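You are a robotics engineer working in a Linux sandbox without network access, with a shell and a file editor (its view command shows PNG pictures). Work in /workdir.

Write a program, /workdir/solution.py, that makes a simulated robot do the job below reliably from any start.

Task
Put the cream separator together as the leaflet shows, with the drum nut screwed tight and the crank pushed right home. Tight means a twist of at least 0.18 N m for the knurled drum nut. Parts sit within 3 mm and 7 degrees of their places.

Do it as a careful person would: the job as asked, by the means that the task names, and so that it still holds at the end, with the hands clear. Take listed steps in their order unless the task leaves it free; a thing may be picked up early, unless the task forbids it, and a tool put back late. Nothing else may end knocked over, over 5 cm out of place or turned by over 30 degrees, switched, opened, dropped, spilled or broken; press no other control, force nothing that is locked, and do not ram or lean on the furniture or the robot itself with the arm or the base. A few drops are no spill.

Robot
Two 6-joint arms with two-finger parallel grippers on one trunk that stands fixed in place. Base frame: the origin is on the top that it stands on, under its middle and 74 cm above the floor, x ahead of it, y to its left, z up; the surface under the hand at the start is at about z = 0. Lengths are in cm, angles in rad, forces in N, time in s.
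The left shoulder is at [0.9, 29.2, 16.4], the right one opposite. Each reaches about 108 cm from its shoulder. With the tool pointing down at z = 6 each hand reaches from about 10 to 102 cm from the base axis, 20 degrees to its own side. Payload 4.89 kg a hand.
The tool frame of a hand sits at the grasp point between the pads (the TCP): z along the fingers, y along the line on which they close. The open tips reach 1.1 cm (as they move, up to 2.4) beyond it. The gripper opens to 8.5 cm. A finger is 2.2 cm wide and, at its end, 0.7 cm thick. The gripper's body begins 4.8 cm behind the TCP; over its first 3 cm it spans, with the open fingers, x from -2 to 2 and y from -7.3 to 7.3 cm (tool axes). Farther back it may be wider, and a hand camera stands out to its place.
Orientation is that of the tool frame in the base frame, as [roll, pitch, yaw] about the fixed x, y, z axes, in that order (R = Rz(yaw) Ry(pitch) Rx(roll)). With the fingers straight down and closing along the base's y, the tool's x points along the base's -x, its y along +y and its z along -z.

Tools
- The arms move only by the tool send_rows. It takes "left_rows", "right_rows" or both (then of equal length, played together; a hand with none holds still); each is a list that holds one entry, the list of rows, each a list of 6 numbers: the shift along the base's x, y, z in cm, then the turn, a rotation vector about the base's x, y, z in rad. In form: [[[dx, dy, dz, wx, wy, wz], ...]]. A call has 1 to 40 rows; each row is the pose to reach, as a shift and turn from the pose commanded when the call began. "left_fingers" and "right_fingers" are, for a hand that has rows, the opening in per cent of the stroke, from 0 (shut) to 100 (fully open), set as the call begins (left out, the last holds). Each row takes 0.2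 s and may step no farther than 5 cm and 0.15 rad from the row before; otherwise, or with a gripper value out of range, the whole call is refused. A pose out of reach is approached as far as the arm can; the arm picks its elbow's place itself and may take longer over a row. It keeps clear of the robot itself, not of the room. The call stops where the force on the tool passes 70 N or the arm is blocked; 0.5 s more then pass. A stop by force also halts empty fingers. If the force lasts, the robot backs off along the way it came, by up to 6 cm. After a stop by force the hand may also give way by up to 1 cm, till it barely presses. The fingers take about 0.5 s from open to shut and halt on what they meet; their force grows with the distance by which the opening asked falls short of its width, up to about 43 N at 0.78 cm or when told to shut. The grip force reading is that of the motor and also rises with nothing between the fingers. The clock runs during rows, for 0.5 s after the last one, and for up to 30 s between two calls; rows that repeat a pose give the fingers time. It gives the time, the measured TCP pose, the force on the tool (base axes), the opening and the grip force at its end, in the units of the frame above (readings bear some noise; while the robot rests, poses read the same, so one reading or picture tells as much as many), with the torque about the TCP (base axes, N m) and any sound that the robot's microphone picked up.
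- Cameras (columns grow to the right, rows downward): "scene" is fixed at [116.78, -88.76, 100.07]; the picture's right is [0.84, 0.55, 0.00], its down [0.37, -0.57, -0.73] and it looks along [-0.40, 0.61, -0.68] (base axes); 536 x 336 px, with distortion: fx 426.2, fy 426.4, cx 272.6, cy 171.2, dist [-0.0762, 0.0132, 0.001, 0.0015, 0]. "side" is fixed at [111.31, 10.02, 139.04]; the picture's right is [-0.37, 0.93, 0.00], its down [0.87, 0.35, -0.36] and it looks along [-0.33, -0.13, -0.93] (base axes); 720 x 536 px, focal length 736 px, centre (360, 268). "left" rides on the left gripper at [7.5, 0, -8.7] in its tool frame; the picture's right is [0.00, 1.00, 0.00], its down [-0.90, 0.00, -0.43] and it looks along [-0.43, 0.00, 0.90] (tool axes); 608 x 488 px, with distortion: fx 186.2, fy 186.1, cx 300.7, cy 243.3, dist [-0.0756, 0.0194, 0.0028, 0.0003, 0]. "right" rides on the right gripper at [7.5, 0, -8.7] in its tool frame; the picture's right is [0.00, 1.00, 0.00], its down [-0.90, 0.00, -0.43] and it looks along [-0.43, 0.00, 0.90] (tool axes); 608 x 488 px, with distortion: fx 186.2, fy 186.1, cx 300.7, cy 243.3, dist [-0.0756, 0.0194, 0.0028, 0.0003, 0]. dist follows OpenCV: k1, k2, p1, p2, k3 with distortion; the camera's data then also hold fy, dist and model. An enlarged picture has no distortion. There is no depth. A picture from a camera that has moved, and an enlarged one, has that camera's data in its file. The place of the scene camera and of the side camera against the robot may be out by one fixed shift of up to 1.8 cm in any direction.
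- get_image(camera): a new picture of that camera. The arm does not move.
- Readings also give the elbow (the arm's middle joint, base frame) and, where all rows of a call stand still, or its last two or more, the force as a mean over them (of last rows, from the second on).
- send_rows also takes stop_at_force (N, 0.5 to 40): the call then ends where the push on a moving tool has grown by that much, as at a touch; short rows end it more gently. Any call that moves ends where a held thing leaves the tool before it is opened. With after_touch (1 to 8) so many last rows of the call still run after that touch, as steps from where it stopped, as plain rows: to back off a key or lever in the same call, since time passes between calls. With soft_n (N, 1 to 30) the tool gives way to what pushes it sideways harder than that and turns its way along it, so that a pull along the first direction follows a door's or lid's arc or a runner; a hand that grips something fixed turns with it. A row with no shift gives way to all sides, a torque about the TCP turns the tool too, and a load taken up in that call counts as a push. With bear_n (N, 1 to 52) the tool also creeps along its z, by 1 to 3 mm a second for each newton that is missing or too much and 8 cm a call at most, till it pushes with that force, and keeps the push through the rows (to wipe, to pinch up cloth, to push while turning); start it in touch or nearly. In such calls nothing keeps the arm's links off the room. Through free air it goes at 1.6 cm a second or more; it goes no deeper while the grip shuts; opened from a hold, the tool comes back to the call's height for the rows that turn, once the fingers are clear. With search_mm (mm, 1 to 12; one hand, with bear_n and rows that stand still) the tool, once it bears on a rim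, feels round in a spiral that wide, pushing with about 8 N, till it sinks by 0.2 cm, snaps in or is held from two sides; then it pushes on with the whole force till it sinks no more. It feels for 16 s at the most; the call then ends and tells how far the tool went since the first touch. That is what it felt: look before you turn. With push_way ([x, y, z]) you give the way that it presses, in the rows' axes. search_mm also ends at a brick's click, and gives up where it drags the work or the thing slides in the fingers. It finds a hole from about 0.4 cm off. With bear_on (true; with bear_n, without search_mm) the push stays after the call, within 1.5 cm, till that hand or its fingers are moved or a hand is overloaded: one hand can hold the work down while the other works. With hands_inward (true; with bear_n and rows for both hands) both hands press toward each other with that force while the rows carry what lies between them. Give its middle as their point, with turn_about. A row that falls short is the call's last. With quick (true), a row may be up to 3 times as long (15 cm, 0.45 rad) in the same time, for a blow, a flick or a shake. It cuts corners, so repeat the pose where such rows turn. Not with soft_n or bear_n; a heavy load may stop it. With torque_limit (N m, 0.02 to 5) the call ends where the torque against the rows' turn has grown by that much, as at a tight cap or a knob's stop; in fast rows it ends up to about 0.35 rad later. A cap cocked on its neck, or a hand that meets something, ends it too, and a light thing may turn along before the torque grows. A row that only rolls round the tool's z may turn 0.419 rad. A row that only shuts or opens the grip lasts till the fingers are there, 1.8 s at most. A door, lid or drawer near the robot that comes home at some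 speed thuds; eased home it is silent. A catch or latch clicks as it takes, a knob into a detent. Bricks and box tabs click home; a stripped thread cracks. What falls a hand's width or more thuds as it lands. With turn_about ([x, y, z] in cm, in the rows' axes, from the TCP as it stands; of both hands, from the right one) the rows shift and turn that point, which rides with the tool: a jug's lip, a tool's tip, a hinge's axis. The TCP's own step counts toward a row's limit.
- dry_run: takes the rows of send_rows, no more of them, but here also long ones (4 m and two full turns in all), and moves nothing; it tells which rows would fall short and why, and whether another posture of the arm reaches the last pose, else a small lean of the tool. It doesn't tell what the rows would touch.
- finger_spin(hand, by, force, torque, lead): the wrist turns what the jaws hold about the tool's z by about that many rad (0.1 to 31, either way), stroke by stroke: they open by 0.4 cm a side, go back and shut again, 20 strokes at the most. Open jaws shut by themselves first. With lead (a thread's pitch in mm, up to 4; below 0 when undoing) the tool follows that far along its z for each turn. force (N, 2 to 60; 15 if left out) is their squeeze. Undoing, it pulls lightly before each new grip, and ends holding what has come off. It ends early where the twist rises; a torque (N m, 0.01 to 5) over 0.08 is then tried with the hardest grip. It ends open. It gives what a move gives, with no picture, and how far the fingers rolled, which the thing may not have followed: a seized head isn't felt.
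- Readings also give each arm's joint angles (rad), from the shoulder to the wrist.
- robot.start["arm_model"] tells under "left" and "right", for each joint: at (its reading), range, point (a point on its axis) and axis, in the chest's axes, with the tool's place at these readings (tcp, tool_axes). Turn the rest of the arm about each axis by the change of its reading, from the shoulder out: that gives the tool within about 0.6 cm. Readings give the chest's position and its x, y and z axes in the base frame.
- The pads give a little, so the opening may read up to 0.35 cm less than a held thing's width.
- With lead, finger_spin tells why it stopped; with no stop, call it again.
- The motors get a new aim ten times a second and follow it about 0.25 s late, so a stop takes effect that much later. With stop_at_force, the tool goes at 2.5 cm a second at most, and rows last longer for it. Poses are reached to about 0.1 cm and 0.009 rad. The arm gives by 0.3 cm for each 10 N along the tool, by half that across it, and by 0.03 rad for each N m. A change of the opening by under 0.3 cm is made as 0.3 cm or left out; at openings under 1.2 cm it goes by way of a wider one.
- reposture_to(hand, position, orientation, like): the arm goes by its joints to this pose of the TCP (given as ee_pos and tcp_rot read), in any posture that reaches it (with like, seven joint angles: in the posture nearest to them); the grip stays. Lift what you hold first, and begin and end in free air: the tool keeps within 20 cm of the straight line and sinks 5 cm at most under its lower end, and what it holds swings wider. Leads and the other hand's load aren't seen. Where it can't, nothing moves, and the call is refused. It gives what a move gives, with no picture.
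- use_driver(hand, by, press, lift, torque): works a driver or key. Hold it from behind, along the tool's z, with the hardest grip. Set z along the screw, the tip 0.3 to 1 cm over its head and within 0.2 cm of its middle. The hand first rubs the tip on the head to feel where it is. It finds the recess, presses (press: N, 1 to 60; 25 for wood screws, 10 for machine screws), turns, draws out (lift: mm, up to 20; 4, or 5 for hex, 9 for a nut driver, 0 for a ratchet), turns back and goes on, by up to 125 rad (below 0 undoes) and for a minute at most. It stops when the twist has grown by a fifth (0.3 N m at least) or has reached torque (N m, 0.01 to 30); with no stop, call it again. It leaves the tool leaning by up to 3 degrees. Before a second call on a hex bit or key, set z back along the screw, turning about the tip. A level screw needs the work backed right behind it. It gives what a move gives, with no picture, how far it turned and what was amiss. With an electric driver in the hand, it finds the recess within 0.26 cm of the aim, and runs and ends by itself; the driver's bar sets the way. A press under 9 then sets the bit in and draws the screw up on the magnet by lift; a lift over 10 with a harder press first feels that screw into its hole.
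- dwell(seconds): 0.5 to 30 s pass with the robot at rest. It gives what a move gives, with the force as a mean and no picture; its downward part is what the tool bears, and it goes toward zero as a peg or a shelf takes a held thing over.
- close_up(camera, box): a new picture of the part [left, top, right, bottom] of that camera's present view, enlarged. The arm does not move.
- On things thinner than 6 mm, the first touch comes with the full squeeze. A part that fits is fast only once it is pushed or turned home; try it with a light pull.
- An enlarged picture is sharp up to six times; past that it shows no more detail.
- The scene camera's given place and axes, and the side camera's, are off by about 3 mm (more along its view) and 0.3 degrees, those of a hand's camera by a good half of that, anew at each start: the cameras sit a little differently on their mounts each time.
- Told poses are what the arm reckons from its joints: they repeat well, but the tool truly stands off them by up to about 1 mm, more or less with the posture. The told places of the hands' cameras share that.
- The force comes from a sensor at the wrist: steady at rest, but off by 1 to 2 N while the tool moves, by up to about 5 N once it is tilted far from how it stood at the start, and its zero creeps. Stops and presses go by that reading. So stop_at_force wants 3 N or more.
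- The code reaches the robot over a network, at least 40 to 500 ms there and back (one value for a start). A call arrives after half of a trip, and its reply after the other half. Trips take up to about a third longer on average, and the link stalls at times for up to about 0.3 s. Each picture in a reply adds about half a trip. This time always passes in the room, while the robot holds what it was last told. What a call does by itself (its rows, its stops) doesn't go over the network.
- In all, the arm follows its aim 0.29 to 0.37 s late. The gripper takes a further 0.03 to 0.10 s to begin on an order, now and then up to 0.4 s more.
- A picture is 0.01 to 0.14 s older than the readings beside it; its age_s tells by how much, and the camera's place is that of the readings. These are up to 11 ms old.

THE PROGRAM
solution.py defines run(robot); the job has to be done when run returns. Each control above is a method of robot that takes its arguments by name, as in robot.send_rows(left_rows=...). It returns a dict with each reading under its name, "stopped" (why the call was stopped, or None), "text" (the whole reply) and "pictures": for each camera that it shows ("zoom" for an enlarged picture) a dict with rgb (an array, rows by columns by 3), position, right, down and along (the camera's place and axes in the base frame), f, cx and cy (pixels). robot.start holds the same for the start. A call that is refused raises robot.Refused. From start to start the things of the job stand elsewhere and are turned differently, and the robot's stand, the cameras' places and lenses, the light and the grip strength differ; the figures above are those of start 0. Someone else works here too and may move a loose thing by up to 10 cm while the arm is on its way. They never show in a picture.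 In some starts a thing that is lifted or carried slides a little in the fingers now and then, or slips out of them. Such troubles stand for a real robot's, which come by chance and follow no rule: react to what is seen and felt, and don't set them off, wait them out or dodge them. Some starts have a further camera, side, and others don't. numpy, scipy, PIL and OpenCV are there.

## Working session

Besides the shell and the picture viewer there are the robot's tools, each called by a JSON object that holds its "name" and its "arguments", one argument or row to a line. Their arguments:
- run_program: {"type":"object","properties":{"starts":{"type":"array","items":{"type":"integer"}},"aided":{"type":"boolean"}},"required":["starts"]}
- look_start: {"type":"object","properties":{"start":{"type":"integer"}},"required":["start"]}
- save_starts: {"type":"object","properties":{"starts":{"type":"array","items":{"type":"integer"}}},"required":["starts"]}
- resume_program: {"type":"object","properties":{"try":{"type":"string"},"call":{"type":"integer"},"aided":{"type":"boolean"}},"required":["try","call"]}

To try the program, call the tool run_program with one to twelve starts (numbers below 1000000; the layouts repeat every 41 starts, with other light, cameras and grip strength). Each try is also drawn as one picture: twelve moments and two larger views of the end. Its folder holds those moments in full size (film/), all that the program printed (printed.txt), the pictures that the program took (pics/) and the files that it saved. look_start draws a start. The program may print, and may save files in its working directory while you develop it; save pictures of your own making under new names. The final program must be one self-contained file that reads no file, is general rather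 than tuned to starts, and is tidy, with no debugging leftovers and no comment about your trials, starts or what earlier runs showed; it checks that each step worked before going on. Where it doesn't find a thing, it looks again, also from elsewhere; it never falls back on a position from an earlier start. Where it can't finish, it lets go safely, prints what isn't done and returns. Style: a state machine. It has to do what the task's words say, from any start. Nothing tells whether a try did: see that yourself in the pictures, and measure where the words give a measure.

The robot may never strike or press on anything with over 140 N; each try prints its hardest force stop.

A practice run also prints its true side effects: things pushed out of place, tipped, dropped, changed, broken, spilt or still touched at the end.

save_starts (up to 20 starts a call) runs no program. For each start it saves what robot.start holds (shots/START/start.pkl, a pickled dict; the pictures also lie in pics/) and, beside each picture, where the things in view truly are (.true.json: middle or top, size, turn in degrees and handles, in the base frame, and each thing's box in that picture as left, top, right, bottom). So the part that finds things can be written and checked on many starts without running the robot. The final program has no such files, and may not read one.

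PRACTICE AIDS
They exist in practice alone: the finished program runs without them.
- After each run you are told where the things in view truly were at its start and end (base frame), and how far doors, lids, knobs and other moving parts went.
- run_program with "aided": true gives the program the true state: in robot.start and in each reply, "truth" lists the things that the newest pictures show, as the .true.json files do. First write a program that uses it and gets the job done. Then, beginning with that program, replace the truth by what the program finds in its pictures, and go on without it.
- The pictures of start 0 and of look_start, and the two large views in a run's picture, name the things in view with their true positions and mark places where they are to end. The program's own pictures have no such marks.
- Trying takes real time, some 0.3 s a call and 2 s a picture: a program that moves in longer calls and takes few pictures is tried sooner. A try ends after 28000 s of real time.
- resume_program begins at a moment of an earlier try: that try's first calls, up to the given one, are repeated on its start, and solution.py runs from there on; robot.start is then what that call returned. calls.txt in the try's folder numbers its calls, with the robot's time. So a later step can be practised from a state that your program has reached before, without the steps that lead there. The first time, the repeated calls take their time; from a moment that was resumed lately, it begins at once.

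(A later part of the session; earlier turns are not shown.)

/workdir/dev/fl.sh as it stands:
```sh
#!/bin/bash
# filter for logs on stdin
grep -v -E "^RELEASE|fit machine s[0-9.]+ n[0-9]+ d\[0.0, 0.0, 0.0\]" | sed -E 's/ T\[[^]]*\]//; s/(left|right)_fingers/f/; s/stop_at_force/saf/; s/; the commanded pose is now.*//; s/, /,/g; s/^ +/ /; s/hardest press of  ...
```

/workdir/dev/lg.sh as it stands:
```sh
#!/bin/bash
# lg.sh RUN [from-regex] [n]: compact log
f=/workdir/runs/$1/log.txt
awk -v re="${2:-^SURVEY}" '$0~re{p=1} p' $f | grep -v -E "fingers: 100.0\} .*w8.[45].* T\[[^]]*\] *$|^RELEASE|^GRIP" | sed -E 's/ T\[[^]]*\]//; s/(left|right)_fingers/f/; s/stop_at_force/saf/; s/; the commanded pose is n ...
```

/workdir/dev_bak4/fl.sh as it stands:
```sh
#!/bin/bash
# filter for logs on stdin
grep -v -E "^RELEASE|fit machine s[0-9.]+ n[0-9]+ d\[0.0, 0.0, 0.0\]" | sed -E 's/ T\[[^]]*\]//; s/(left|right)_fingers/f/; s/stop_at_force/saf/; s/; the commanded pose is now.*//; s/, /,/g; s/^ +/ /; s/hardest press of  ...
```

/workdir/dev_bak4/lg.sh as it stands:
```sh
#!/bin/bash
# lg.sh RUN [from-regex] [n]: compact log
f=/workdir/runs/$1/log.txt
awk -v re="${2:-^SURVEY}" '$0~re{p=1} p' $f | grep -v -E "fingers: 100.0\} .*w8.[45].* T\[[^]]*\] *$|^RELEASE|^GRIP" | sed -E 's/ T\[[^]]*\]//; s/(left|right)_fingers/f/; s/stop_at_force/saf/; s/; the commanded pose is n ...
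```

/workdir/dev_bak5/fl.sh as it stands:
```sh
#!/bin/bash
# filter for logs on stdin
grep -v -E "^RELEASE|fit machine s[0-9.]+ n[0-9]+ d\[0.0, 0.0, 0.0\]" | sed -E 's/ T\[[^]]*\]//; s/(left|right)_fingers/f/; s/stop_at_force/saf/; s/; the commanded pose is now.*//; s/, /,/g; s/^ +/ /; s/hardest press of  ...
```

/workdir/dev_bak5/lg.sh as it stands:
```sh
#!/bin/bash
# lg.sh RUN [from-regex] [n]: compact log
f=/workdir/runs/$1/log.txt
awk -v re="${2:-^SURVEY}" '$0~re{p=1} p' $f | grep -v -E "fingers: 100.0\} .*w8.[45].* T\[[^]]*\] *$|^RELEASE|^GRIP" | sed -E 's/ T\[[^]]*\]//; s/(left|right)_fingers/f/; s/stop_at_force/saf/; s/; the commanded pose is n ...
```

```bash
cd /workdir/dev; for n in 1 2 4 5 6 8 9 10 11 14; do echo "== $n"; awk '/^CHOOSE seal/{p=1} /^CARRY seal/{p=0} p' /workdir/runs/039_start$n/log.txt | grep -E "fit seal|^seal|^TIP|fingers: 0.0\} .*|stopped|plan " | grep -v "^ *c[0-9]* .*fingers: 0.0.*w0.00.*T.*  $" | sed -E 's/ T\[[^]]*\]//; s/, /,/g; s/^ +/ /; s/; the commanded.*//' | cut -c1-170 | grep -v "plan "; done
```

```text
== 1
 fit seal s0.82 n102 d[0.02,0.03,-0.04] -> [34.32,-20.25,1.66] y0 t0.5 err [-0.08,-0.05,-0.04] t0 #9
 fit seal s0.81 n102 d[0.0,-0.01,-0.01] -> [34.33,-20.26,1.69] y0 t0.0 err [-0.07,-0.06,-0.01] t0 #10
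TIP seal right t=165 c71
 fit seal s0.53 n52 d[0.16,-0.52,-0.07] -> [34.28,-21.13,1.63] y-120 t28.0 err [0.24,-0.62,-0.1] t6 #11
 fit seal s0.80 n234 d[-0.34,0.43,0.11] -> [33.94,-20.7,1.74] y-118 t6.1 err [-0.08,-0.11,0.04] t6 #12
TIP seal right t=201 c83
 fit seal s0.80 n87 d[0.04,0.21,-0.16] -> [33.84,-20.24,1.54] y120 t16.2 err [-0.12,-0.12,-0.16] t17 #13
 fit seal s0.63 n216 d[0.07,-0.03,0.11] -> [33.91,-20.27,1.65] y121 t14.5 err [-0.04,-0.15,-0.05] t17 #14
 c98  {right_fingers: 0.0} -> [36.79,-20.4,4.85] w0.38 F[-0.5,0.1,-2.5]  
== 2
 fit seal s0.82 n103 d[-0.06,-0.12,-0.04] -> [44.34,-20.13,1.66] y0 t0.9 err [-0.06,0.07,-0.04] t0 #9
 fit seal s0.78 n101 d[0.01,0.0,-0.01] -> [44.35,-20.12,1.69] y0 t0.0 err [-0.05,0.08,-0.01] t0 #10
TIP seal right t=211 c93
 fit seal s0.63 n96 d[-0.08,0.01,0.04] -> [44.08,-19.78,1.74] y120 t15.5 err [0.05,0.06,0.14] t16 #11
 fit seal s0.70 n194 d[-0.02,-0.01,-0.03] -> [44.06,-19.79,1.71] y120 t15.4 err [0.02,0.04,0.1] t16 #12
 c108  {right_fingers: 0.0} -> [46.73,-20.84,5.06] w0.40 F[2.0,0.8,1.2]  
== 4
 fit seal s0.82 n100 d[-0.04,0.06,0.0] -> [44.26,-35.07,1.65] y-0 t1.1 err [-0.14,0.13,-0.05] t0 #17
 fit seal s0.82 n107 d[0.01,0.0,-0.0] -> [44.27,-35.08,1.7] y-0 t0.0 err [-0.13,0.12,-0.0] t0 #18
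TIP seal right t=244 c93
 fit seal s0.75 n112 d[-0.25,-0.04,0.04] -> [43.67,-34.51,1.74] y121 t2.4 err [-0.13,-0.01,0.04] t3 #19
 fit seal s0.72 n101 d[0.01,-0.01,-0.01] -> [43.67,-34.52,1.69] y121 t0.0 err [-0.13,-0.02,-0.01] t3 #20
TIP seal right t=274 c103
 fit seal s0.79 n86 d[-0.21,0.1,0.01] -> [44.23,-34.86,1.71] y-29 t3.0 err [-0.17,0.03,0.01] t0 #21
 fit seal s0.76 n86 d[0.0,0.02,-0.01] -> [44.24,-34.85,1.69] y-29 t0.0 err [-0.16,0.05,-0.01] t0 #22
TIP seal right t=304 c113
 fit seal s0.79 n129 d[0.09,0.15,-0.06] -> [44.32,-34.7,1.64] y179 t1.9 err [-0.08,0.1,-0.06] t0 #23
 fit seal s0.81 n134 d[-0.01,0.0,-0.01] -> [44.32,-34.7,1.69] y179 t0.0 err [-0.08,0.1,-0.01] t0 #24
TIP seal right t=337 c124
 fit seal s0.70 n117 d[-0.06,0.12,0.17] -> [44.26,-35.33,1.87] y-91 t3.8 err [-0.13,0.05,0.16] t0 #25
 fit seal s0.81 n107 d[-0.03,0.01,-0.01] -> [44.22,-35.36,1.69] y-91 t0.0 err [-0.18,0.04,-0.01] t0 #26
TIP seal right t=366 c134
 fit seal s0.80 n125 d[-0.1,0.04,-0.01] -> [44.26,-35.07,1.69] y62 t1.8 err [-0.13,0.12,-0.01] t0 #27
 fit seal s0.85 n100 d[0.0,0.0,-0.0] -> [44.27,-35.07,1.7] y62 t0.0 err [-0.13,0.13,-0.0] t0 #28
TIP seal right t=396 c144
 fit seal s0.74 n123 d[-0.14,0.21,0.01] -> [44.47,-34.66,1.71] y32 t2.5 err [-0.12,0.14,0.01] t1 #29
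 fit seal s0.74 n118 d[-0.01,0.01,-0.01] -> [44.46,-34.65,1.69] y32 t0.0 err [-0.14,0.15,-0.01] t1 #30
TIP seal right t=425 c154
 fit seal s0.63 n38 d[-0.18,0.12,-0.02] -> [43.54,-34.53,1.68] y179 t27.2 err [-0.35,0.45,0.06] t16 #31
 fit seal s0.60 n220 d[0.15,-0.4,0.12] -> [43.69,-34.93,1.8] y180 t15.8 err [-0.16,0.07,0.19] t16 #32
 c170  {right_fingers: 0.0} -> [46.39,-33.97,5.05] w0.38 F[1.6,0.9,-0.8]  
== 5
 fit seal s0.84 n103 d[-0.05,0.0,0.01] -> [39.41,-30.2,1.62] y0 t1.6 err [0.01,-0.0,-0.08] t0 #9
 fit seal s0.82 n101 d[0.0,0.01,-0.01] -> [39.43,-30.19,1.69] y0 t0.0 err [0.03,0.01,-0.01] t0 #10
TIP seal right t=177 c75
 c82  {stop_at_force: 4.0} -> [37.16,-26.36,3.68] w0.00 F[-0.2,-0.6,0.8]  stopped in row 12 (right hand): the force on the tool passed its limit at 70 N (the readings are
 fit seal s0.69 n101 d[-0.01,0.05,-0.03] -> [39.21,-29.78,1.67] y120 t16.3 err [-0.01,-0.03,0.07] t16 #11
 fit seal s0.62 n208 d[0.05,-0.03,-0.06] -> [39.26,-29.81,1.61] y120 t13.2 err [0.04,-0.07,0.0] t16 #12
 c90  {right_fingers: 0.0} -> [41.24,-31.97,4.74] w0.45 F[0.1,-0.8,1.8]  
== 6
 fit seal s0.79 n100 d[0.04,-0.01,-0.06] -> [44.45,-35.11,1.71] y-0 t0.4 err [0.04,0.09,0.01] t0 #9
 fit seal s0.79 n99 d[0.0,0.0,-0.0] -> [44.44,-35.12,1.7] y-0 t0.0 err [0.04,0.08,-0.0] t0 #10
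TIP seal right t=174 c72
 fit seal s0.56 n25 d[0.74,0.09,-0.13] -> [45.37,-34.71,1.57] y59 t23.6 err [0.59,0.26,-0.15] t1 #11
 fit seal s0.55 n195 d[-0.62,-0.16,-0.12] -> [44.74,-34.87,1.44] y60 t17.7 err [-0.01,0.06,-0.27] t1 #12
seal: the fingers missed it
 fit seal s0.72 n198 d[0.13,0.03,0.02] -> [44.87,-34.84,1.75] y60 t0.9 err [0.07,0.07,0.05] t1 #13
 fit seal s0.59 n172 d[0.01,-0.02,0.01] -> [44.86,-34.78,1.71] y60 t0.0 err [0.06,0.12,0.01] t1 #14
 fit seal s0.71 n352 d[-0.01,0.01,-0.01] -> [44.86,-34.82,1.74] y60 t0.8 err [0.06,0.08,0.04] t1 #15
TIP seal right t=248 c95
 fit seal s0.84 n183 d[0.05,-0.14,-0.01] -> [44.53,-34.97,1.69] y-179 t0.2 err [0.03,0.13,-0.01] t0 #16
 fit seal s0.82 n183 d[-0.01,-0.02,-0.01] -> [44.53,-34.97,1.69] y-179 t0.0 err [0.03,0.13,-0.01] t0 #17
TIP seal right t=282 c106
 fit seal s0.74 n199 d[0.04,0.04,-0.03] -> [43.82,-34.5,1.67] y150 t16.1 err [-0.01,0.14,0.06] t16 #18
 fit seal s0.77 n399 d[0.01,0.01,-0.0] -> [43.83,-34.49,1.66] y150 t16.0 err [-0.01,0.15,0.05] t16 #19
 c121  {right_fingers: 0.0} -> [46.25,-36.05,4.89] w0.45 F[-0.7,0.9,0.7]  
== 8
 fit seal s0.83 n102 d[0.09,0.07,-0.07] -> [40.53,-29.81,1.7] y-0 t0.6 err [-0.07,-0.01,-0.0] t0 #9
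 fit seal s0.83 n104 d[0.0,0.0,-0.0] -> [40.53,-29.81,1.7] y-0 t0.0 err [-0.07,-0.01,-0.0] t0 #10
TIP seal right t=179 c73
 fit seal s0.65 n90 d[-0.04,-0.07,0.05] -> [40.28,-29.52,1.75] y120 t15.0 err [0.05,0.02,0.14] t16 #11
 fit seal s0.79 n183 d[-0.12,-0.02,-0.09] -> [40.17,-29.54,1.66] y120 t16.8 err [-0.08,-0.01,0.05] t16 #12
seal: the fingers missed it
 fit seal s0.80 n188 d[-0.21,0.09,-0.03] -> [39.96,-29.45,1.65] y121 t11.1 err [-0.17,-0.02,-0.05] t11 #13
 fit seal s0.18 n170 d[-0.0,-0.03,-0.0] -> [39.95,-29.54,1.7] y121 t0.0 err [-0.15,-0.14,-0.0] t11 #14
 fit seal s0.81 n367 d[0.0,-0.01,0.0] -> [39.96,-29.46,1.65] y121 t11.2 err [-0.17,-0.04,-0.05] t11 #15
 c97  {right_fingers: 0.0} -> [42.24,-31.34,4.74] w0.44 F[-0.3,0.6,-0.2]  
 fit seal s0.81 n125 d[-0.03,0.0,-0.07] -> [40.15,-29.51,1.66] y-6 t6.6 err [-0.17,0.0,-0.04] t7 #20
 fit seal s0.61 n113 d[-0.02,0.01,-0.01] -> [40.13,-29.5,1.69] y-6 t0.0 err [-0.17,-0.0,-0.01] t7 #21
 fit seal s0.81 n228 d[-0.0,-0.01,-0.0] -> [40.15,-29.53,1.66] y-6 t6.7 err [-0.17,-0.01,-0.04] t7 #22
TIP seal right t=307 c118
 fit seal s0.72 n102 d[0.25,-0.01,-0.05] -> [40.4,-29.34,1.65] y90 t16.4 err [-0.12,-0.09,0.04] t16 #23
 fit seal s0.76 n212 d[-0.03,0.01,-0.12] -> [40.37,-29.33,1.53] y90 t15.7 err [-0.14,-0.08,-0.08] t16 #24
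 c133  {right_fingers: 0.0} -> [41.19,-32.0,4.96] w0.44 F[1.2,-1.5,0.8]  
== 9
 fit seal s0.81 n101 d[0.06,-0.04,-0.1] -> [44.48,-35.16,1.64] y-0 t0.7 err [0.08,0.04,-0.06] t0 #9
 fit seal s0.80 n98 d[0.01,0.0,-0.01] -> [44.49,-35.17,1.69] y-0 t0.0 err [0.09,0.03,-0.01] t0 #10
TIP seal right t=168 c74
 fit seal s0.00 n0 d[0.0,0.0,0.0] -> [44.67,-34.85,1.7] y60 t16.0 err [0.0,0.1,0.09] t16 #11
seal: it isn't where it was
 fit seal s0.76 n613 d[0.01,-0.03,0.16] -> [44.78,-34.88,1.61] y-6 t15.9 err [0.12,0.06,0.0] t16 #12
 fit seal s0.70 n668 d[0.0,0.0,0.0] -> [44.78,-34.88,1.61] y-6 t15.9 err [0.12,0.06,0.0] t16 #13
 fit seal s0.74 n115 d[0.01,0.02,-0.04] -> [44.79,-34.86,1.6] y-6 t15.5 err [0.13,0.08,-0.01] t16 #14
 fit seal s0.74 n244 d[0.0,-0.01,0.01] -> [44.79,-34.87,1.61] y-6 t15.6 err [0.14,0.06,0.0] t16 #15
 c103  {right_fingers: 0.0} -> [43.28,-37.27,4.94] w0.40 F[0.7,-1.2,-1.4]  
== 10
 fit seal s0.86 n105 d[0.05,-0.04,-0.03] -> [44.24,-40.22,1.63] y-0 t0.1 err [-0.16,-0.02,-0.07] t0 #9
 fit seal s0.81 n107 d[0.01,-0.0,-0.02] -> [44.24,-40.22,1.68] y-0 t0.0 err [-0.16,-0.02,-0.02] t0 #10
TIP seal right t=194 c71
 fit seal s0.71 n99 d[0.07,-0.15,0.0] -> [44.58,-39.91,1.7] y60 t16.1 err [-0.18,0.03,0.09] t16 #11
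 fit seal s0.67 n222 d[-0.02,-0.05,-0.01] -> [44.56,-39.96,1.69] y60 t13.8 err [-0.2,-0.03,0.09] t16 #12
 c86  {right_fingers: 0.0} -> [42.74,-42.26,4.91] w0.40 F[-0.2,0.6,-0.9]  
== 11
 fit seal s0.84 n107 d[0.05,0.07,-0.02] -> [39.31,-20.16,1.72] y-0 t0.3 err [-0.09,0.04,0.02] t0 #9
 fit seal s0.84 n97 d[0.0,0.0,0.0] -> [39.31,-20.16,1.7] y-0 t0.0 err [-0.09,0.04,0.0] t0 #10
TIP seal right t=171 c70
 fit seal s0.62 n31 d[0.33,-0.41,-0.02] -> [39.44,-20.91,1.68] y-119 t27.4 err [0.49,-0.19,0.06] t16 #11
 fit seal s0.51 n146 d[-0.6,0.23,-0.08] -> [38.84,-20.68,1.59] y-120 t24.5 err [-0.12,0.07,-0.02] t16 #12
seal: the fingers missed it
 fit seal s0.74 n118 d[-0.04,-0.03,-0.1] -> [38.8,-20.7,1.5] y-121 t14.6 err [-0.13,0.06,-0.11] t16 #13
 fit seal s0.76 n246 d[0.02,-0.0,0.09] -> [38.82,-20.71,1.59] y-121 t15.4 err [-0.12,0.06,-0.02] t16 #14
 c95  {right_fingers: 0.0} -> [41.38,-19.35,4.95] w0.44 F[0.7,-1.0,-2.5]  
== 14
 fit seal s0.77 n105 d[0.02,-0.06,-0.08] -> [44.37,-20.13,1.7] y-0 t0.7 err [-0.04,0.07,-0.0] t0 #15
 fit seal s0.77 n106 d[0.0,0.0,-0.0] -> [44.37,-20.13,1.7] y-0 t0.0 err [-0.03,0.07,-0.0] t0 #16
TIP seal right t=167 c71
 fit seal s0.75 n116 d[0.21,-0.01,-0.05] -> [44.78,-19.78,1.65] y61 t3.0 err [-0.01,0.12,-0.06] t2 #17
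 fit seal s0.73 n94 d[-0.0,0.0,-0.01] -> [44.77,-19.79,1.69] y61 t0.0 err [-0.03,0.11,-0.01] t2 #18
TIP seal right t=197 c81
 fit seal s0.66 n119 d[-0.03,-0.03,-0.05] -> [44.78,-19.8,1.65] y30 t15.7 err [0.02,0.04,0.04] t16 #19
 fit seal s0.68 n231 d[-0.01,0.03,-0.11] -> [44.78,-19.77,1.54] y30 t15.1 err [0.02,0.06,-0.07] t16 #20
 c97  {right_fingers: 0.0} -> [43.13,-22.13,4.91] w0.40 F[3.6,-0.3,-4.1]  
```

```bash
cd /workdir/dev; for n in 4 14 6 1 2 10; do echo "== $n"; awk '/^CHOOSE seal/{p=1} /^CARRY seal/{p=0} p' /workdir/runs/039_start$n/log.txt | grep -E "^TIP|stop_at_force|fit seal" | sed -E 's/ T\[[^]]*\]//; s/, /,/g; s/^ +/ /; s/; the commanded.*//; s/\{stop_at_force: 4.0\} -> //; s/ w0.00//; s/stopped in row/row/; s/\(right hand\)//; s/fit seal .* -> //' | cut -c1-110 | head -$([ $n = 4 ] && echo 50 || echo 12); done
```

```text
== 4
 [44.26,-35.07,1.65] y-0 t1.1 err [-0.14,0.13,-0.05] t0 #17
 [44.27,-35.08,1.7] y-0 t0.0 err [-0.13,0.12,-0.0] t0 #18
TIP seal right t=244 c93
 c95  [46.52,-38.84,4.02] F[0.2,-0.2,-0.3]  
 c96  [45.99,-38.07,4.18] F[1.3,-3.4,0.3]  
 c99  [41.95,-31.1,4.65] F[1.0,0.6,0.2]  
 c100  [42.01,-31.17,4.37] F[0.2,0.4,0.9]  
 [43.67,-34.51,1.74] y121 t2.4 err [-0.13,-0.01,0.04] t3 #19
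 [43.67,-34.52,1.69] y121 t0.0 err [-0.13,-0.02,-0.01] t3 #20
TIP seal right t=274 c103
 c105  [40.16,-32.5,4.05] F[0.7,0.0,0.0]  
 c106  [41.19,-33.09,4.07] F[0.4,-0.3,0.0]  
 c109  [47.37,-36.6,4.6] F[0.6,-0.6,0.0]  
 c110  [47.58,-36.77,3.68] F[0.2,-0.9,-0.1]  
 [44.23,-34.86,1.71] y-29 t3.0 err [-0.17,0.03,0.01] t0 #21
 [44.24,-34.85,1.69] y-29 t0.0 err [-0.16,0.05,-0.01] t0 #22
TIP seal right t=304 c113
 c115  [48.32,-34.93,4.03] F[0.2,0.2,0.5]  
 c116  [47.98,-34.84,4.14] F[0.4,-1.0,-0.6]  
 c119  [40.84,-34.79,4.6] F[0.6,-0.5,-0.3]  
 c120  [40.56,-34.88,3.9] F[0.3,-0.5,0.8]  
 [44.32,-34.7,1.64] y179 t1.9 err [-0.08,0.1,-0.06] t0 #23
 [44.32,-34.7,1.69] y179 t0.0 err [-0.08,0.1,-0.01] t0 #24
TIP seal right t=337 c124
 c126  [44.3,-30.32,4.11] F[-0.3,0.8,-0.9]  
 c127  [44.34,-31.3,4.09] F[0.5,3.9,-0.2]  
 c130  [44.33,-39.22,4.65] F[0.1,-0.6,0.2]  
 c131  [44.29,-39.39,4.45] F[0.7,0.4,0.8]  
 [44.26,-35.33,1.87] y-91 t3.8 err [-0.13,0.05,0.16] t0 #25
 [44.22,-35.36,1.69] y-91 t0.0 err [-0.18,0.04,-0.01] t0 #26
TIP seal right t=366 c134
 c136  [42.05,-39.19,4.13] F[-0.1,-0.2,0.2]  
 c137  [42.27,-38.7,4.02] F[0.4,-0.1,-0.1]  
 c140  [46.29,-31.81,4.54] F[0.3,-0.3,0.2]  
 c141  [46.31,-31.8,4.5] F[0.6,0.2,0.6]  
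 [44.26,-35.07,1.69] y62 t1.8 err [-0.13,0.12,-0.01] t0 #27
 [44.27,-35.07,1.7] y62 t0.0 err [-0.13,0.13,-0.0] t0 #28
TIP seal right t=396 c144
 c146  [40.45,-37.25,4.13] F[0.9,0.5,0.5]  
 c147  [41.03,-36.97,4.02] F[-0.1,0.1,0.3]  
 c150  [47.92,-32.91,4.56] F[0.4,0.2,0.5]  
 c151  [47.98,-33.02,4.44] F[-0.6,-0.2,-0.1]  
 [44.47,-34.66,1.71] y32 t2.5 err [-0.12,0.14,0.01] t1 #29
 [44.46,-34.65,1.69] y32 t0.0 err [-0.14,0.15,-0.01] t1 #30
TIP seal right t=425 c154
 c156  [48.55,-34.66,4.14] F[0.3,0.0,-0.1]  
 c157  [47.47,-34.63,4.06] F[0.5,-0.4,-0.3]  
 c160  [40.37,-34.64,4.6] F[0.7,-0.2,0.2]  
 c161  [40.05,-34.65,3.69] F[1.0,0.1,1.0]  
 [43.54,-34.53,1.68] y179 t27.2 err [-0.35,0.45,0.06] t16 #31
== 14
 [44.37,-20.13,1.7] y-0 t0.7 err [-0.04,0.07,-0.0] t0 #15
 [44.37,-20.13,1.7] y-0 t0.0 err [-0.03,0.07,-0.0] t0 #16
TIP seal right t=167 c71
 c73  [42.13,-23.98,4.07] F[0.6,0.1,0.5]  
 c74  [42.52,-23.38,4.05] F[1.1,0.1,-0.1]  
 c77  [46.51,-16.48,4.7] F[1.0,0.1,0.6]  
 c78  [46.45,-16.41,4.45] F[1.3,-0.3,0.8]  
 [44.78,-19.78,1.65] y61 t3.0 err [-0.01,0.12,-0.06] t2 #17
 [44.77,-19.79,1.69] y61 t0.0 err [-0.03,0.11,-0.01] t2 #18
TIP seal right t=197 c81
 c83  [40.97,-22.06,4.16] F[1.2,-0.4,0.9]  
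 c84  [41.18,-21.77,3.98] F[1.1,-0.3,0.0]  
== 6
 [44.45,-35.11,1.71] y-0 t0.4 err [0.04,0.09,0.01] t0 #9
 [44.44,-35.12,1.7] y-0 t0.0 err [0.04,0.08,-0.0] t0 #10
TIP seal right t=174 c72
 c74  [42.24,-38.96,4.11] F[0.1,-0.3,0.0]  
 c75  [42.58,-38.41,4.09] F[0.1,-0.3,-0.4]  
 c78  [46.5,-31.54,4.61] F[0.4,-0.2,0.1]  
 c79  [46.54,-31.44,4.4] F[0.2,-0.3,0.2]  
 [45.37,-34.71,1.57] y59 t23.6 err [0.59,0.26,-0.15] t1 #11
 [44.74,-34.87,1.44] y60 t17.7 err [-0.01,0.06,-0.27] t1 #12
 c86  [42.92,-37.03,5.12] w1.28 F[0.0,-3.6,-1.2]  
 [44.87,-34.84,1.75] y60 t0.9 err [0.07,0.07,0.05] t1 #13
 [44.86,-34.78,1.71] y60 t0.0 err [0.06,0.12,0.01] t1 #14
== 1
 [34.32,-20.25,1.66] y0 t0.5 err [-0.08,-0.05,-0.04] t0 #9
 [34.33,-20.26,1.69] y0 t0.0 err [-0.07,-0.06,-0.01] t0 #10
TIP seal right t=165 c71
 c73  [36.58,-16.38,4.12] F[-0.2,0.9,0.4]  
 c74  [36.2,-17.02,4.14] F[-0.1,0.4,-0.5]  
 c77  [32.23,-23.91,4.57] F[-0.5,0.2,0.4]  
 c78  [32.16,-23.98,4.39] F[0.0,0.0,0.1]  
 [34.28,-21.13,1.63] y-120 t28.0 err [0.24,-0.62,-0.1] t6 #11
 [33.94,-20.7,1.74] y-118 t6.1 err [-0.08,-0.11,0.04] t6 #12
TIP seal right t=201 c83
 c85  [36.17,-24.52,4.06] F[0.0,0.0,0.4]  
 c86  [35.85,-24.06,4.13] F[-0.4,-0.2,-0.3]  
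== 2
 [44.34,-20.13,1.66] y0 t0.9 err [-0.06,0.07,-0.04] t0 #9
 [44.35,-20.12,1.69] y0 t0.0 err [-0.05,0.08,-0.01] t0 #10
TIP seal right t=211 c93
 c95  [46.6,-24.0,4.1] F[-0.1,0.1,0.2]  
 c96  [46.27,-23.37,4.11] F[-0.1,-0.2,-0.2]  
 c99  [42.25,-16.52,4.58] F[-0.3,0.0,0.2]  
 c100  [42.12,-16.33,3.7] F[-0.1,-0.2,0.3]  
 [44.08,-19.78,1.74] y120 t15.5 err [0.05,0.06,0.14] t16 #11
 [44.06,-19.79,1.71] y120 t15.4 err [0.02,0.04,0.1] t16 #12
 c107  [46.73,-20.84,5.06] w1.28 F[2.0,1.0,1.4]  
== 10
 [44.24,-40.22,1.63] y-0 t0.1 err [-0.16,-0.02,-0.07] t0 #9
 [44.24,-40.22,1.68] y-0 t0.0 err [-0.16,-0.02,-0.02] t0 #10
TIP seal right t=194 c71
 c73  [42.08,-44.08,4.09] F[0.5,0.3,0.1]  
 c74  [42.38,-43.32,4.11] F[0.4,0.0,-0.1]  
 c77  [46.44,-36.41,4.59] F[0.2,0.4,-0.1]  
 c78  [46.53,-36.31,3.69] F[0.3,0.2,0.7]  
 [44.58,-39.91,1.7] y60 t16.1 err [-0.18,0.03,0.09] t16 #11
 [44.56,-39.96,1.69] y60 t13.8 err [-0.2,-0.03,0.09] t16 #12
 c85  [42.74,-42.26,4.91] w1.30 F[-0.3,0.7,-0.8]  
```

```bash
cd /workdir/dev; W=200 ./lg.sh 039_start9 "^CARRY crank left" 44 | sed 's/hardest press.*//' | grep -v "fit machine s0.[3-9].*d\[0.0,0.0,0.0\]"; for n in 8 14; do echo == $n; grep -B32 -m1 "crank: it doesn't sit" /workdir/runs/039_start$n/log.txt | ./fl.sh | cut -c1-170 | grep -v -E "f: 100|onlook"; done
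```

```text
CARRY crank left t=1762 c575
 c576  {} -> [74.26,-3.05,14.27] w0.87 F[1.6,2.4,-0.9] load [71.66,-3.73,16.14] y-28 t0.1 
 c577  {} -> [74.25,-3.07,5.62] w0.87 F[0.8,2.3,-1.7] load [71.65,-3.75,7.49] y-28 t0.1 
 plan left cost 1.02 lean 65 [72.17,-1.95,5.63] j [0.1,1.0,1.0,1.4,0.5,0.9] cpu 0.5
AIM crank left t=1773 c577
 fit machine s0.38 n500 d[-0.4,-0.32,-0.06] -> [60.32,1.71,-0.06] y-26 t0.0  #261
 onlook 1 [1.23,0.17,-0.55] s0.29 n413 cpu0.4
 fit crank s0.71 n218 d[-0.31,-0.46,-0.36] -> [71.34,-4.22,7.13] y-27 t3.2 err [-0.16,-0.12,-0.16] t3 #262
INSERT crank left t=1773 c580
 c581  {saf: 4.0} -> [72.46,-1.78,5.75] w0.87 F[0.4,2.0,-0.8] load [69.61,-2.88,7.39] y-27 t0.1 
 c582  {bear_n: 8.0,search_mm: 3.0} -> [71.0,-1.14,5.75] w0.93 F[6.6,-0.6,-2.2] load [68.2,-2.29,7.45] y-25 t1.5 the left tool went since the first touch: [-0.14,-0.04,-0.08] | 
 c583  {f: 18.82} -> [71.13,-1.2,5.72] w1.52 F[7.1,0.4,-3.3] load [68.33,-2.35,7.42] y-25 t1.5 
 c584  {} -> [72.55,2.89,7.06] w1.61 F[-1.6,-1.4,-20.5]  
PUSH_HOME crank left t=1803 c584
 c585  {f: 0.0} -> [72.91,3.05,16.59] w0.00 F[1.0,3.2,-1.3]  
CHECK crank left t=1805 c585
 onlook 0 [1.23,0.17,-0.55] s0.00 n0 cpu0.3
 fit crank s0.00 n6 d[0.0,-0.0,0.0] -> [68.2,-2.21,7.44] y-26 t0.0 err [-1.45,-2.68,0.04] t2 #263
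 fit crank s0.01 n12 d[-0.04,0.02,-0.0] -> [68.6,-2.41,7.44] y-26 t0.1 err [-1.05,-2.88,0.03] t2 #264
 fit crank s0.05 n17 d[0.01,-0.01,0.0] -> [69.11,-2.67,7.44] y-27 t0.2 err [-0.54,-3.16,0.05] t2 #265
 fit machine s0.03 n57 d[0.0,0.0,0.0] -> [60.32,1.71,-0.06] y-26 t0.0  #266
 fit machine s0.03 n57 d[0.0,0.0,0.0] -> [60.32,1.71,-0.06] y-26 t0.0  #267
INSPECT crank left t=1805 c587
 c588  {f: 100.0} -> [72.41,-4.24,32.1] w8.53 F[-1.1,0.9,0.4]  
 c590  {f: 100.0} -> [72.4,-4.27,31.97] w8.53 F[-0.2,1.6,1.1]  
 c592  {f: 100.0} -> [72.44,-4.23,32.1] w8.53 F[-0.5,-0.1,0.6]  
 onlook 0 [1.23,0.17,-0.55] s0.00 n0 cpu0.3
 fit crank s0.04 n539 d[0.04,0.2,0.03] -> [68.24,-2.01,7.46] y-25 t0.6 err [-1.39,-2.4,0.04] t2 #268
 fit crank s0.05 n544 d[-0.21,0.35,-0.01] -> [68.43,-2.08,7.43] y-23 t0.6 err [-1.16,-2.41,0.01] t2 #269
 fit crank s0.02 n553 d[0.12,0.04,0.04] -> [69.22,-2.62,7.47] y-26 t0.5 err [-0.42,-3.09,0.08] t2 #270
 fit machine s0.08 n979 d[0.0,0.0,0.0] -> [60.32,1.71,-0.06] y-26 t0.0  #271
 fit machine s0.09 n709 d[0.0,0.0,0.0] -> [60.32,1.71,-0.06] y-26 t0.0  #272
 fit crank s0.11 n493 d[0.07,0.45,0.21] -> [68.53,-1.89,7.65] y-20 t10.9 err [-1.43,-2.15,-0.19] t2 #273
 fit crank s0.11 n514 d[0.0,0.0,0.0] -> [68.53,-1.89,7.65] y-20 t10.9 err [-1.43,-2.15,-0.19] t2 #274
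 fit crank s0.06 n568 d[0.36,0.39,0.11] -> [69.36,-2.22,7.54] y-21 t13.9 err [-0.44,-2.95,0.14] t2 #275
 fit crank s0.05 n598 d[0.0,0.0,0.0] -> [69.36,-2.22,7.54] y-21 t13.9 err [-0.44,-2.95,0.14] t2 #276
 fit crank s0.04 n553 d[0.37,0.29,-0.32] -> [69.91,-2.59,7.11] y-28 t4.2 err [0.39,-3.12,-0.09] t2 #277
 fit crank s0.03 n559 d[0.0,0.0,0.0] -> [69.91,-2.59,7.11] y-28 t4.2 err [0.39,-3.12,-0.09] t2 #278
 fit crank s0.04 n559 d[-0.15,0.5,-0.3] -> [69.93,-2.64,7.14] y-25 t2.0 err [0.37,-3.09,-0.15] t2 #279
 fit crank s0.04 n566 d[0.0,0.0,0.0] -> [69.93,-2.64,7.14] y-25 t2.0 err [0.37,-3.09,-0.15] t2 #280
 fit crank s0.04 n588 d[0.28,0.17,0.15] -> [70.89,-3.24,7.59] y-28 t10.1 err [1.07,-4.21,0.33] t2 #281
 fit crank s0.04 n544 d[0.0,0.0,0.0] -> [70.89,-3.24,7.59] y-28 t10.1 err [1.07,-4.21,0.33] t2 #282
crank: it isn't in its place
HUNT crank left t=1821 c594
== 8
PUSH_HOME crank right t=1854 c593
 c594  {f: 0.0} -> [56.5,-1.48,12.64] w0.00 F[1.0,0.7,0.6]  
 c595  {f: 0.0} -> [56.39,-1.65,8.98] w0.00 F[0.5,1.0,0.5]  
 c596  {saf: 4.0} -> [56.57,0.09,8.95] w0.00 F[0.6,0.4,0.3]  
 c597  {bear_n: 10.0} -> [56.61,0.63,9.02] w0.00 F[-1.0,-3.8,2.0]  
CHECK crank right t=1872 c598
 fit crank s0.53 n125 d[-0.05,-0.32,-0.02] -> [56.79,4.53,7.4] y-95 t1.1 err [-0.1,-0.01,-0.06] t3 #256
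 fit crank s0.54 n125 d[-0.02,0.15,0.01] -> [56.8,4.5,7.43] y-96 t1.4 err [-0.1,-0.03,-0.05] t3 #257
 fit crank s0.56 n125 d[0.01,0.6,0.05] -> [56.8,4.45,7.47] y-96 t2.0 err [-0.1,-0.05,-0.04] t3 #258
INSPECT crank right t=1872 c600
 fit crank s0.55 n669 d[0.03,-0.45,-0.09] -> [56.88,4.4,7.33] y-96 t2.4 err [-0.05,-0.08,-0.21] t3 #261
 fit crank s0.55 n669 d[0.06,0.05,-0.09] -> [56.88,4.4,7.33] y-96 t2.4 err [-0.05,-0.08,-0.2] t3 #262
 fit crank s0.55 n668 d[0.09,0.55,-0.08] -> [56.88,4.4,7.33] y-96 t2.4 err [-0.05,-0.08,-0.2] t3 #263
 fit crank s0.56 n668 d[0.05,-0.15,-0.1] -> [56.88,4.4,7.32] y-96 t2.4 err [-0.05,-0.08,-0.22] t3 #266
 fit crank s0.50 n672 d[0.0,0.0,0.0] -> [56.88,4.4,7.32] y-96 t2.4 err [-0.05,-0.08,-0.22] t3 #267
 fit crank s0.56 n668 d[0.09,0.45,-0.1] -> [56.88,4.4,7.32] y-96 t2.4 err [-0.05,-0.08,-0.22] t3 #268
 fit crank s0.50 n672 d[0.0,0.0,0.0] -> [56.88,4.4,7.32] y-96 t2.4 err [-0.05,-0.08,-0.22] t3 #269
 fit crank s0.25 n673 d[0.07,0.52,-0.23] -> [56.83,3.87,7.18] y-96 t0.4 err [-0.12,-0.7,-0.23] t3 #270
 fit crank s0.23 n674 d[0.0,0.0,0.0] -> [56.83,3.87,7.18] y-96 t0.4 err [-0.12,-0.7,-0.23] t3 #271
 fit crank s0.16 n674 d[0.04,0.55,0.16] -> [56.76,3.3,7.58] y-91 t2.7 err [-0.02,-1.31,0.21] t3 #272
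 fit crank s0.15 n680 d[0.0,0.0,0.0] -> [56.76,3.3,7.58] y-91 t2.7 err [-0.02,-1.31,0.21] t3 #273
 fit crank s0.12 n684 d[0.04,-0.34,0.11] -> [56.72,1.81,7.52] y-89 t4.6 err [0.02,-2.92,0.31] t3 #274
 fit crank s0.11 n647 d[0.0,0.0,0.0] -> [56.72,1.81,7.52] y-89 t4.6 err [0.02,-2.92,0.31] t3 #275
crank: it doesn't sit in its place
== 14
PUSH_HOME crank left t=1243 c433
 c434  {f: 0.0} -> [53.42,27.13,12.65] w0.00 F[-1.6,-1.3,0.3]  
 c435  {f: 0.0} -> [54.31,27.11,8.94] w0.00 F[-0.7,-0.5,0.6]  
 c436  {saf: 4.0} -> [54.37,25.47,8.95] w0.00 F[-1.8,-1.1,0.7]  
 c437  {bear_n: 10.0} -> [54.42,24.99,9.04] w0.00 F[-1.9,3.5,0.8]  
CHECK crank left t=1260 c438
 fit crank s0.37 n216 d[-0.01,0.51,0.02] -> [54.73,21.05,7.45] y93 t1.0 err [0.03,-0.1,-0.01] t3 #215
 fit crank s0.37 n216 d[0.03,0.03,0.04] -> [54.73,21.08,7.47] y93 t1.2 err [0.04,-0.08,-0.0] t3 #216
 fit crank s0.38 n216 d[0.06,-0.43,0.06] -> [54.73,21.11,7.49] y93 t1.5 err [0.04,-0.06,0.0] t3 #217
INSPECT crank left t=1260 c440
 fit crank s0.52 n692 d[0.01,0.59,0.01] -> [54.74,21.14,7.44] y94 t3.2 err [0.04,-0.11,-0.14] t3 #220
 fit crank s0.52 n692 d[0.04,0.1,0.01] -> [54.74,21.14,7.44] y94 t3.2 err [0.04,-0.11,-0.14] t3 #221
 fit crank s0.52 n692 d[0.08,-0.4,0.01] -> [54.74,21.14,7.44] y94 t3.2 err [0.04,-0.11,-0.14] t3 #222
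 fit crank s0.52 n692 d[0.03,0.3,0.02] -> [54.74,21.15,7.45] y94 t3.3 err [0.04,-0.11,-0.14] t3 #225
 fit crank s0.43 n698 d[0.0,0.0,0.0] -> [54.74,21.15,7.45] y94 t3.3 err [0.04,-0.11,-0.14] t3 #226
 fit crank s0.52 n693 d[0.07,-0.3,0.02] -> [54.74,21.15,7.45] y94 t3.3 err [0.04,-0.11,-0.14] t3 #227
 fit crank s0.43 n698 d[0.0,0.0,0.0] -> [54.74,21.15,7.45] y94 t3.3 err [0.04,-0.11,-0.14] t3 #228
 fit crank s0.52 n693 d[0.11,-0.9,0.02] -> [54.74,21.15,7.45] y94 t3.3 err [0.04,-0.11,-0.14] t3 #229
 fit crank s0.44 n698 d[0.0,0.0,0.0] -> [54.74,21.15,7.45] y94 t3.3 err [0.04,-0.11,-0.14] t3 #230
 fit crank s0.19 n684 d[0.1,-0.81,-0.07] -> [54.7,21.84,7.36] y94 t1.0 err [-0.02,0.69,-0.1] t3 #231
 fit crank s0.18 n689 d[0.0,0.0,0.0] -> [54.7,21.84,7.36] y94 t1.0 err [-0.02,0.69,-0.1] t3 #232
 fit crank s0.11 n646 d[0.08,0.46,0.07] -> [54.63,23.7,7.5] y93 t7.9 err [-0.25,2.83,0.46] t3 #233
 fit crank s0.11 n647 d[0.0,0.0,0.0] -> [54.63,23.7,7.5] y93 t7.9 err [-0.25,2.83,0.46] t3 #234
crank: it doesn't sit in its place
```

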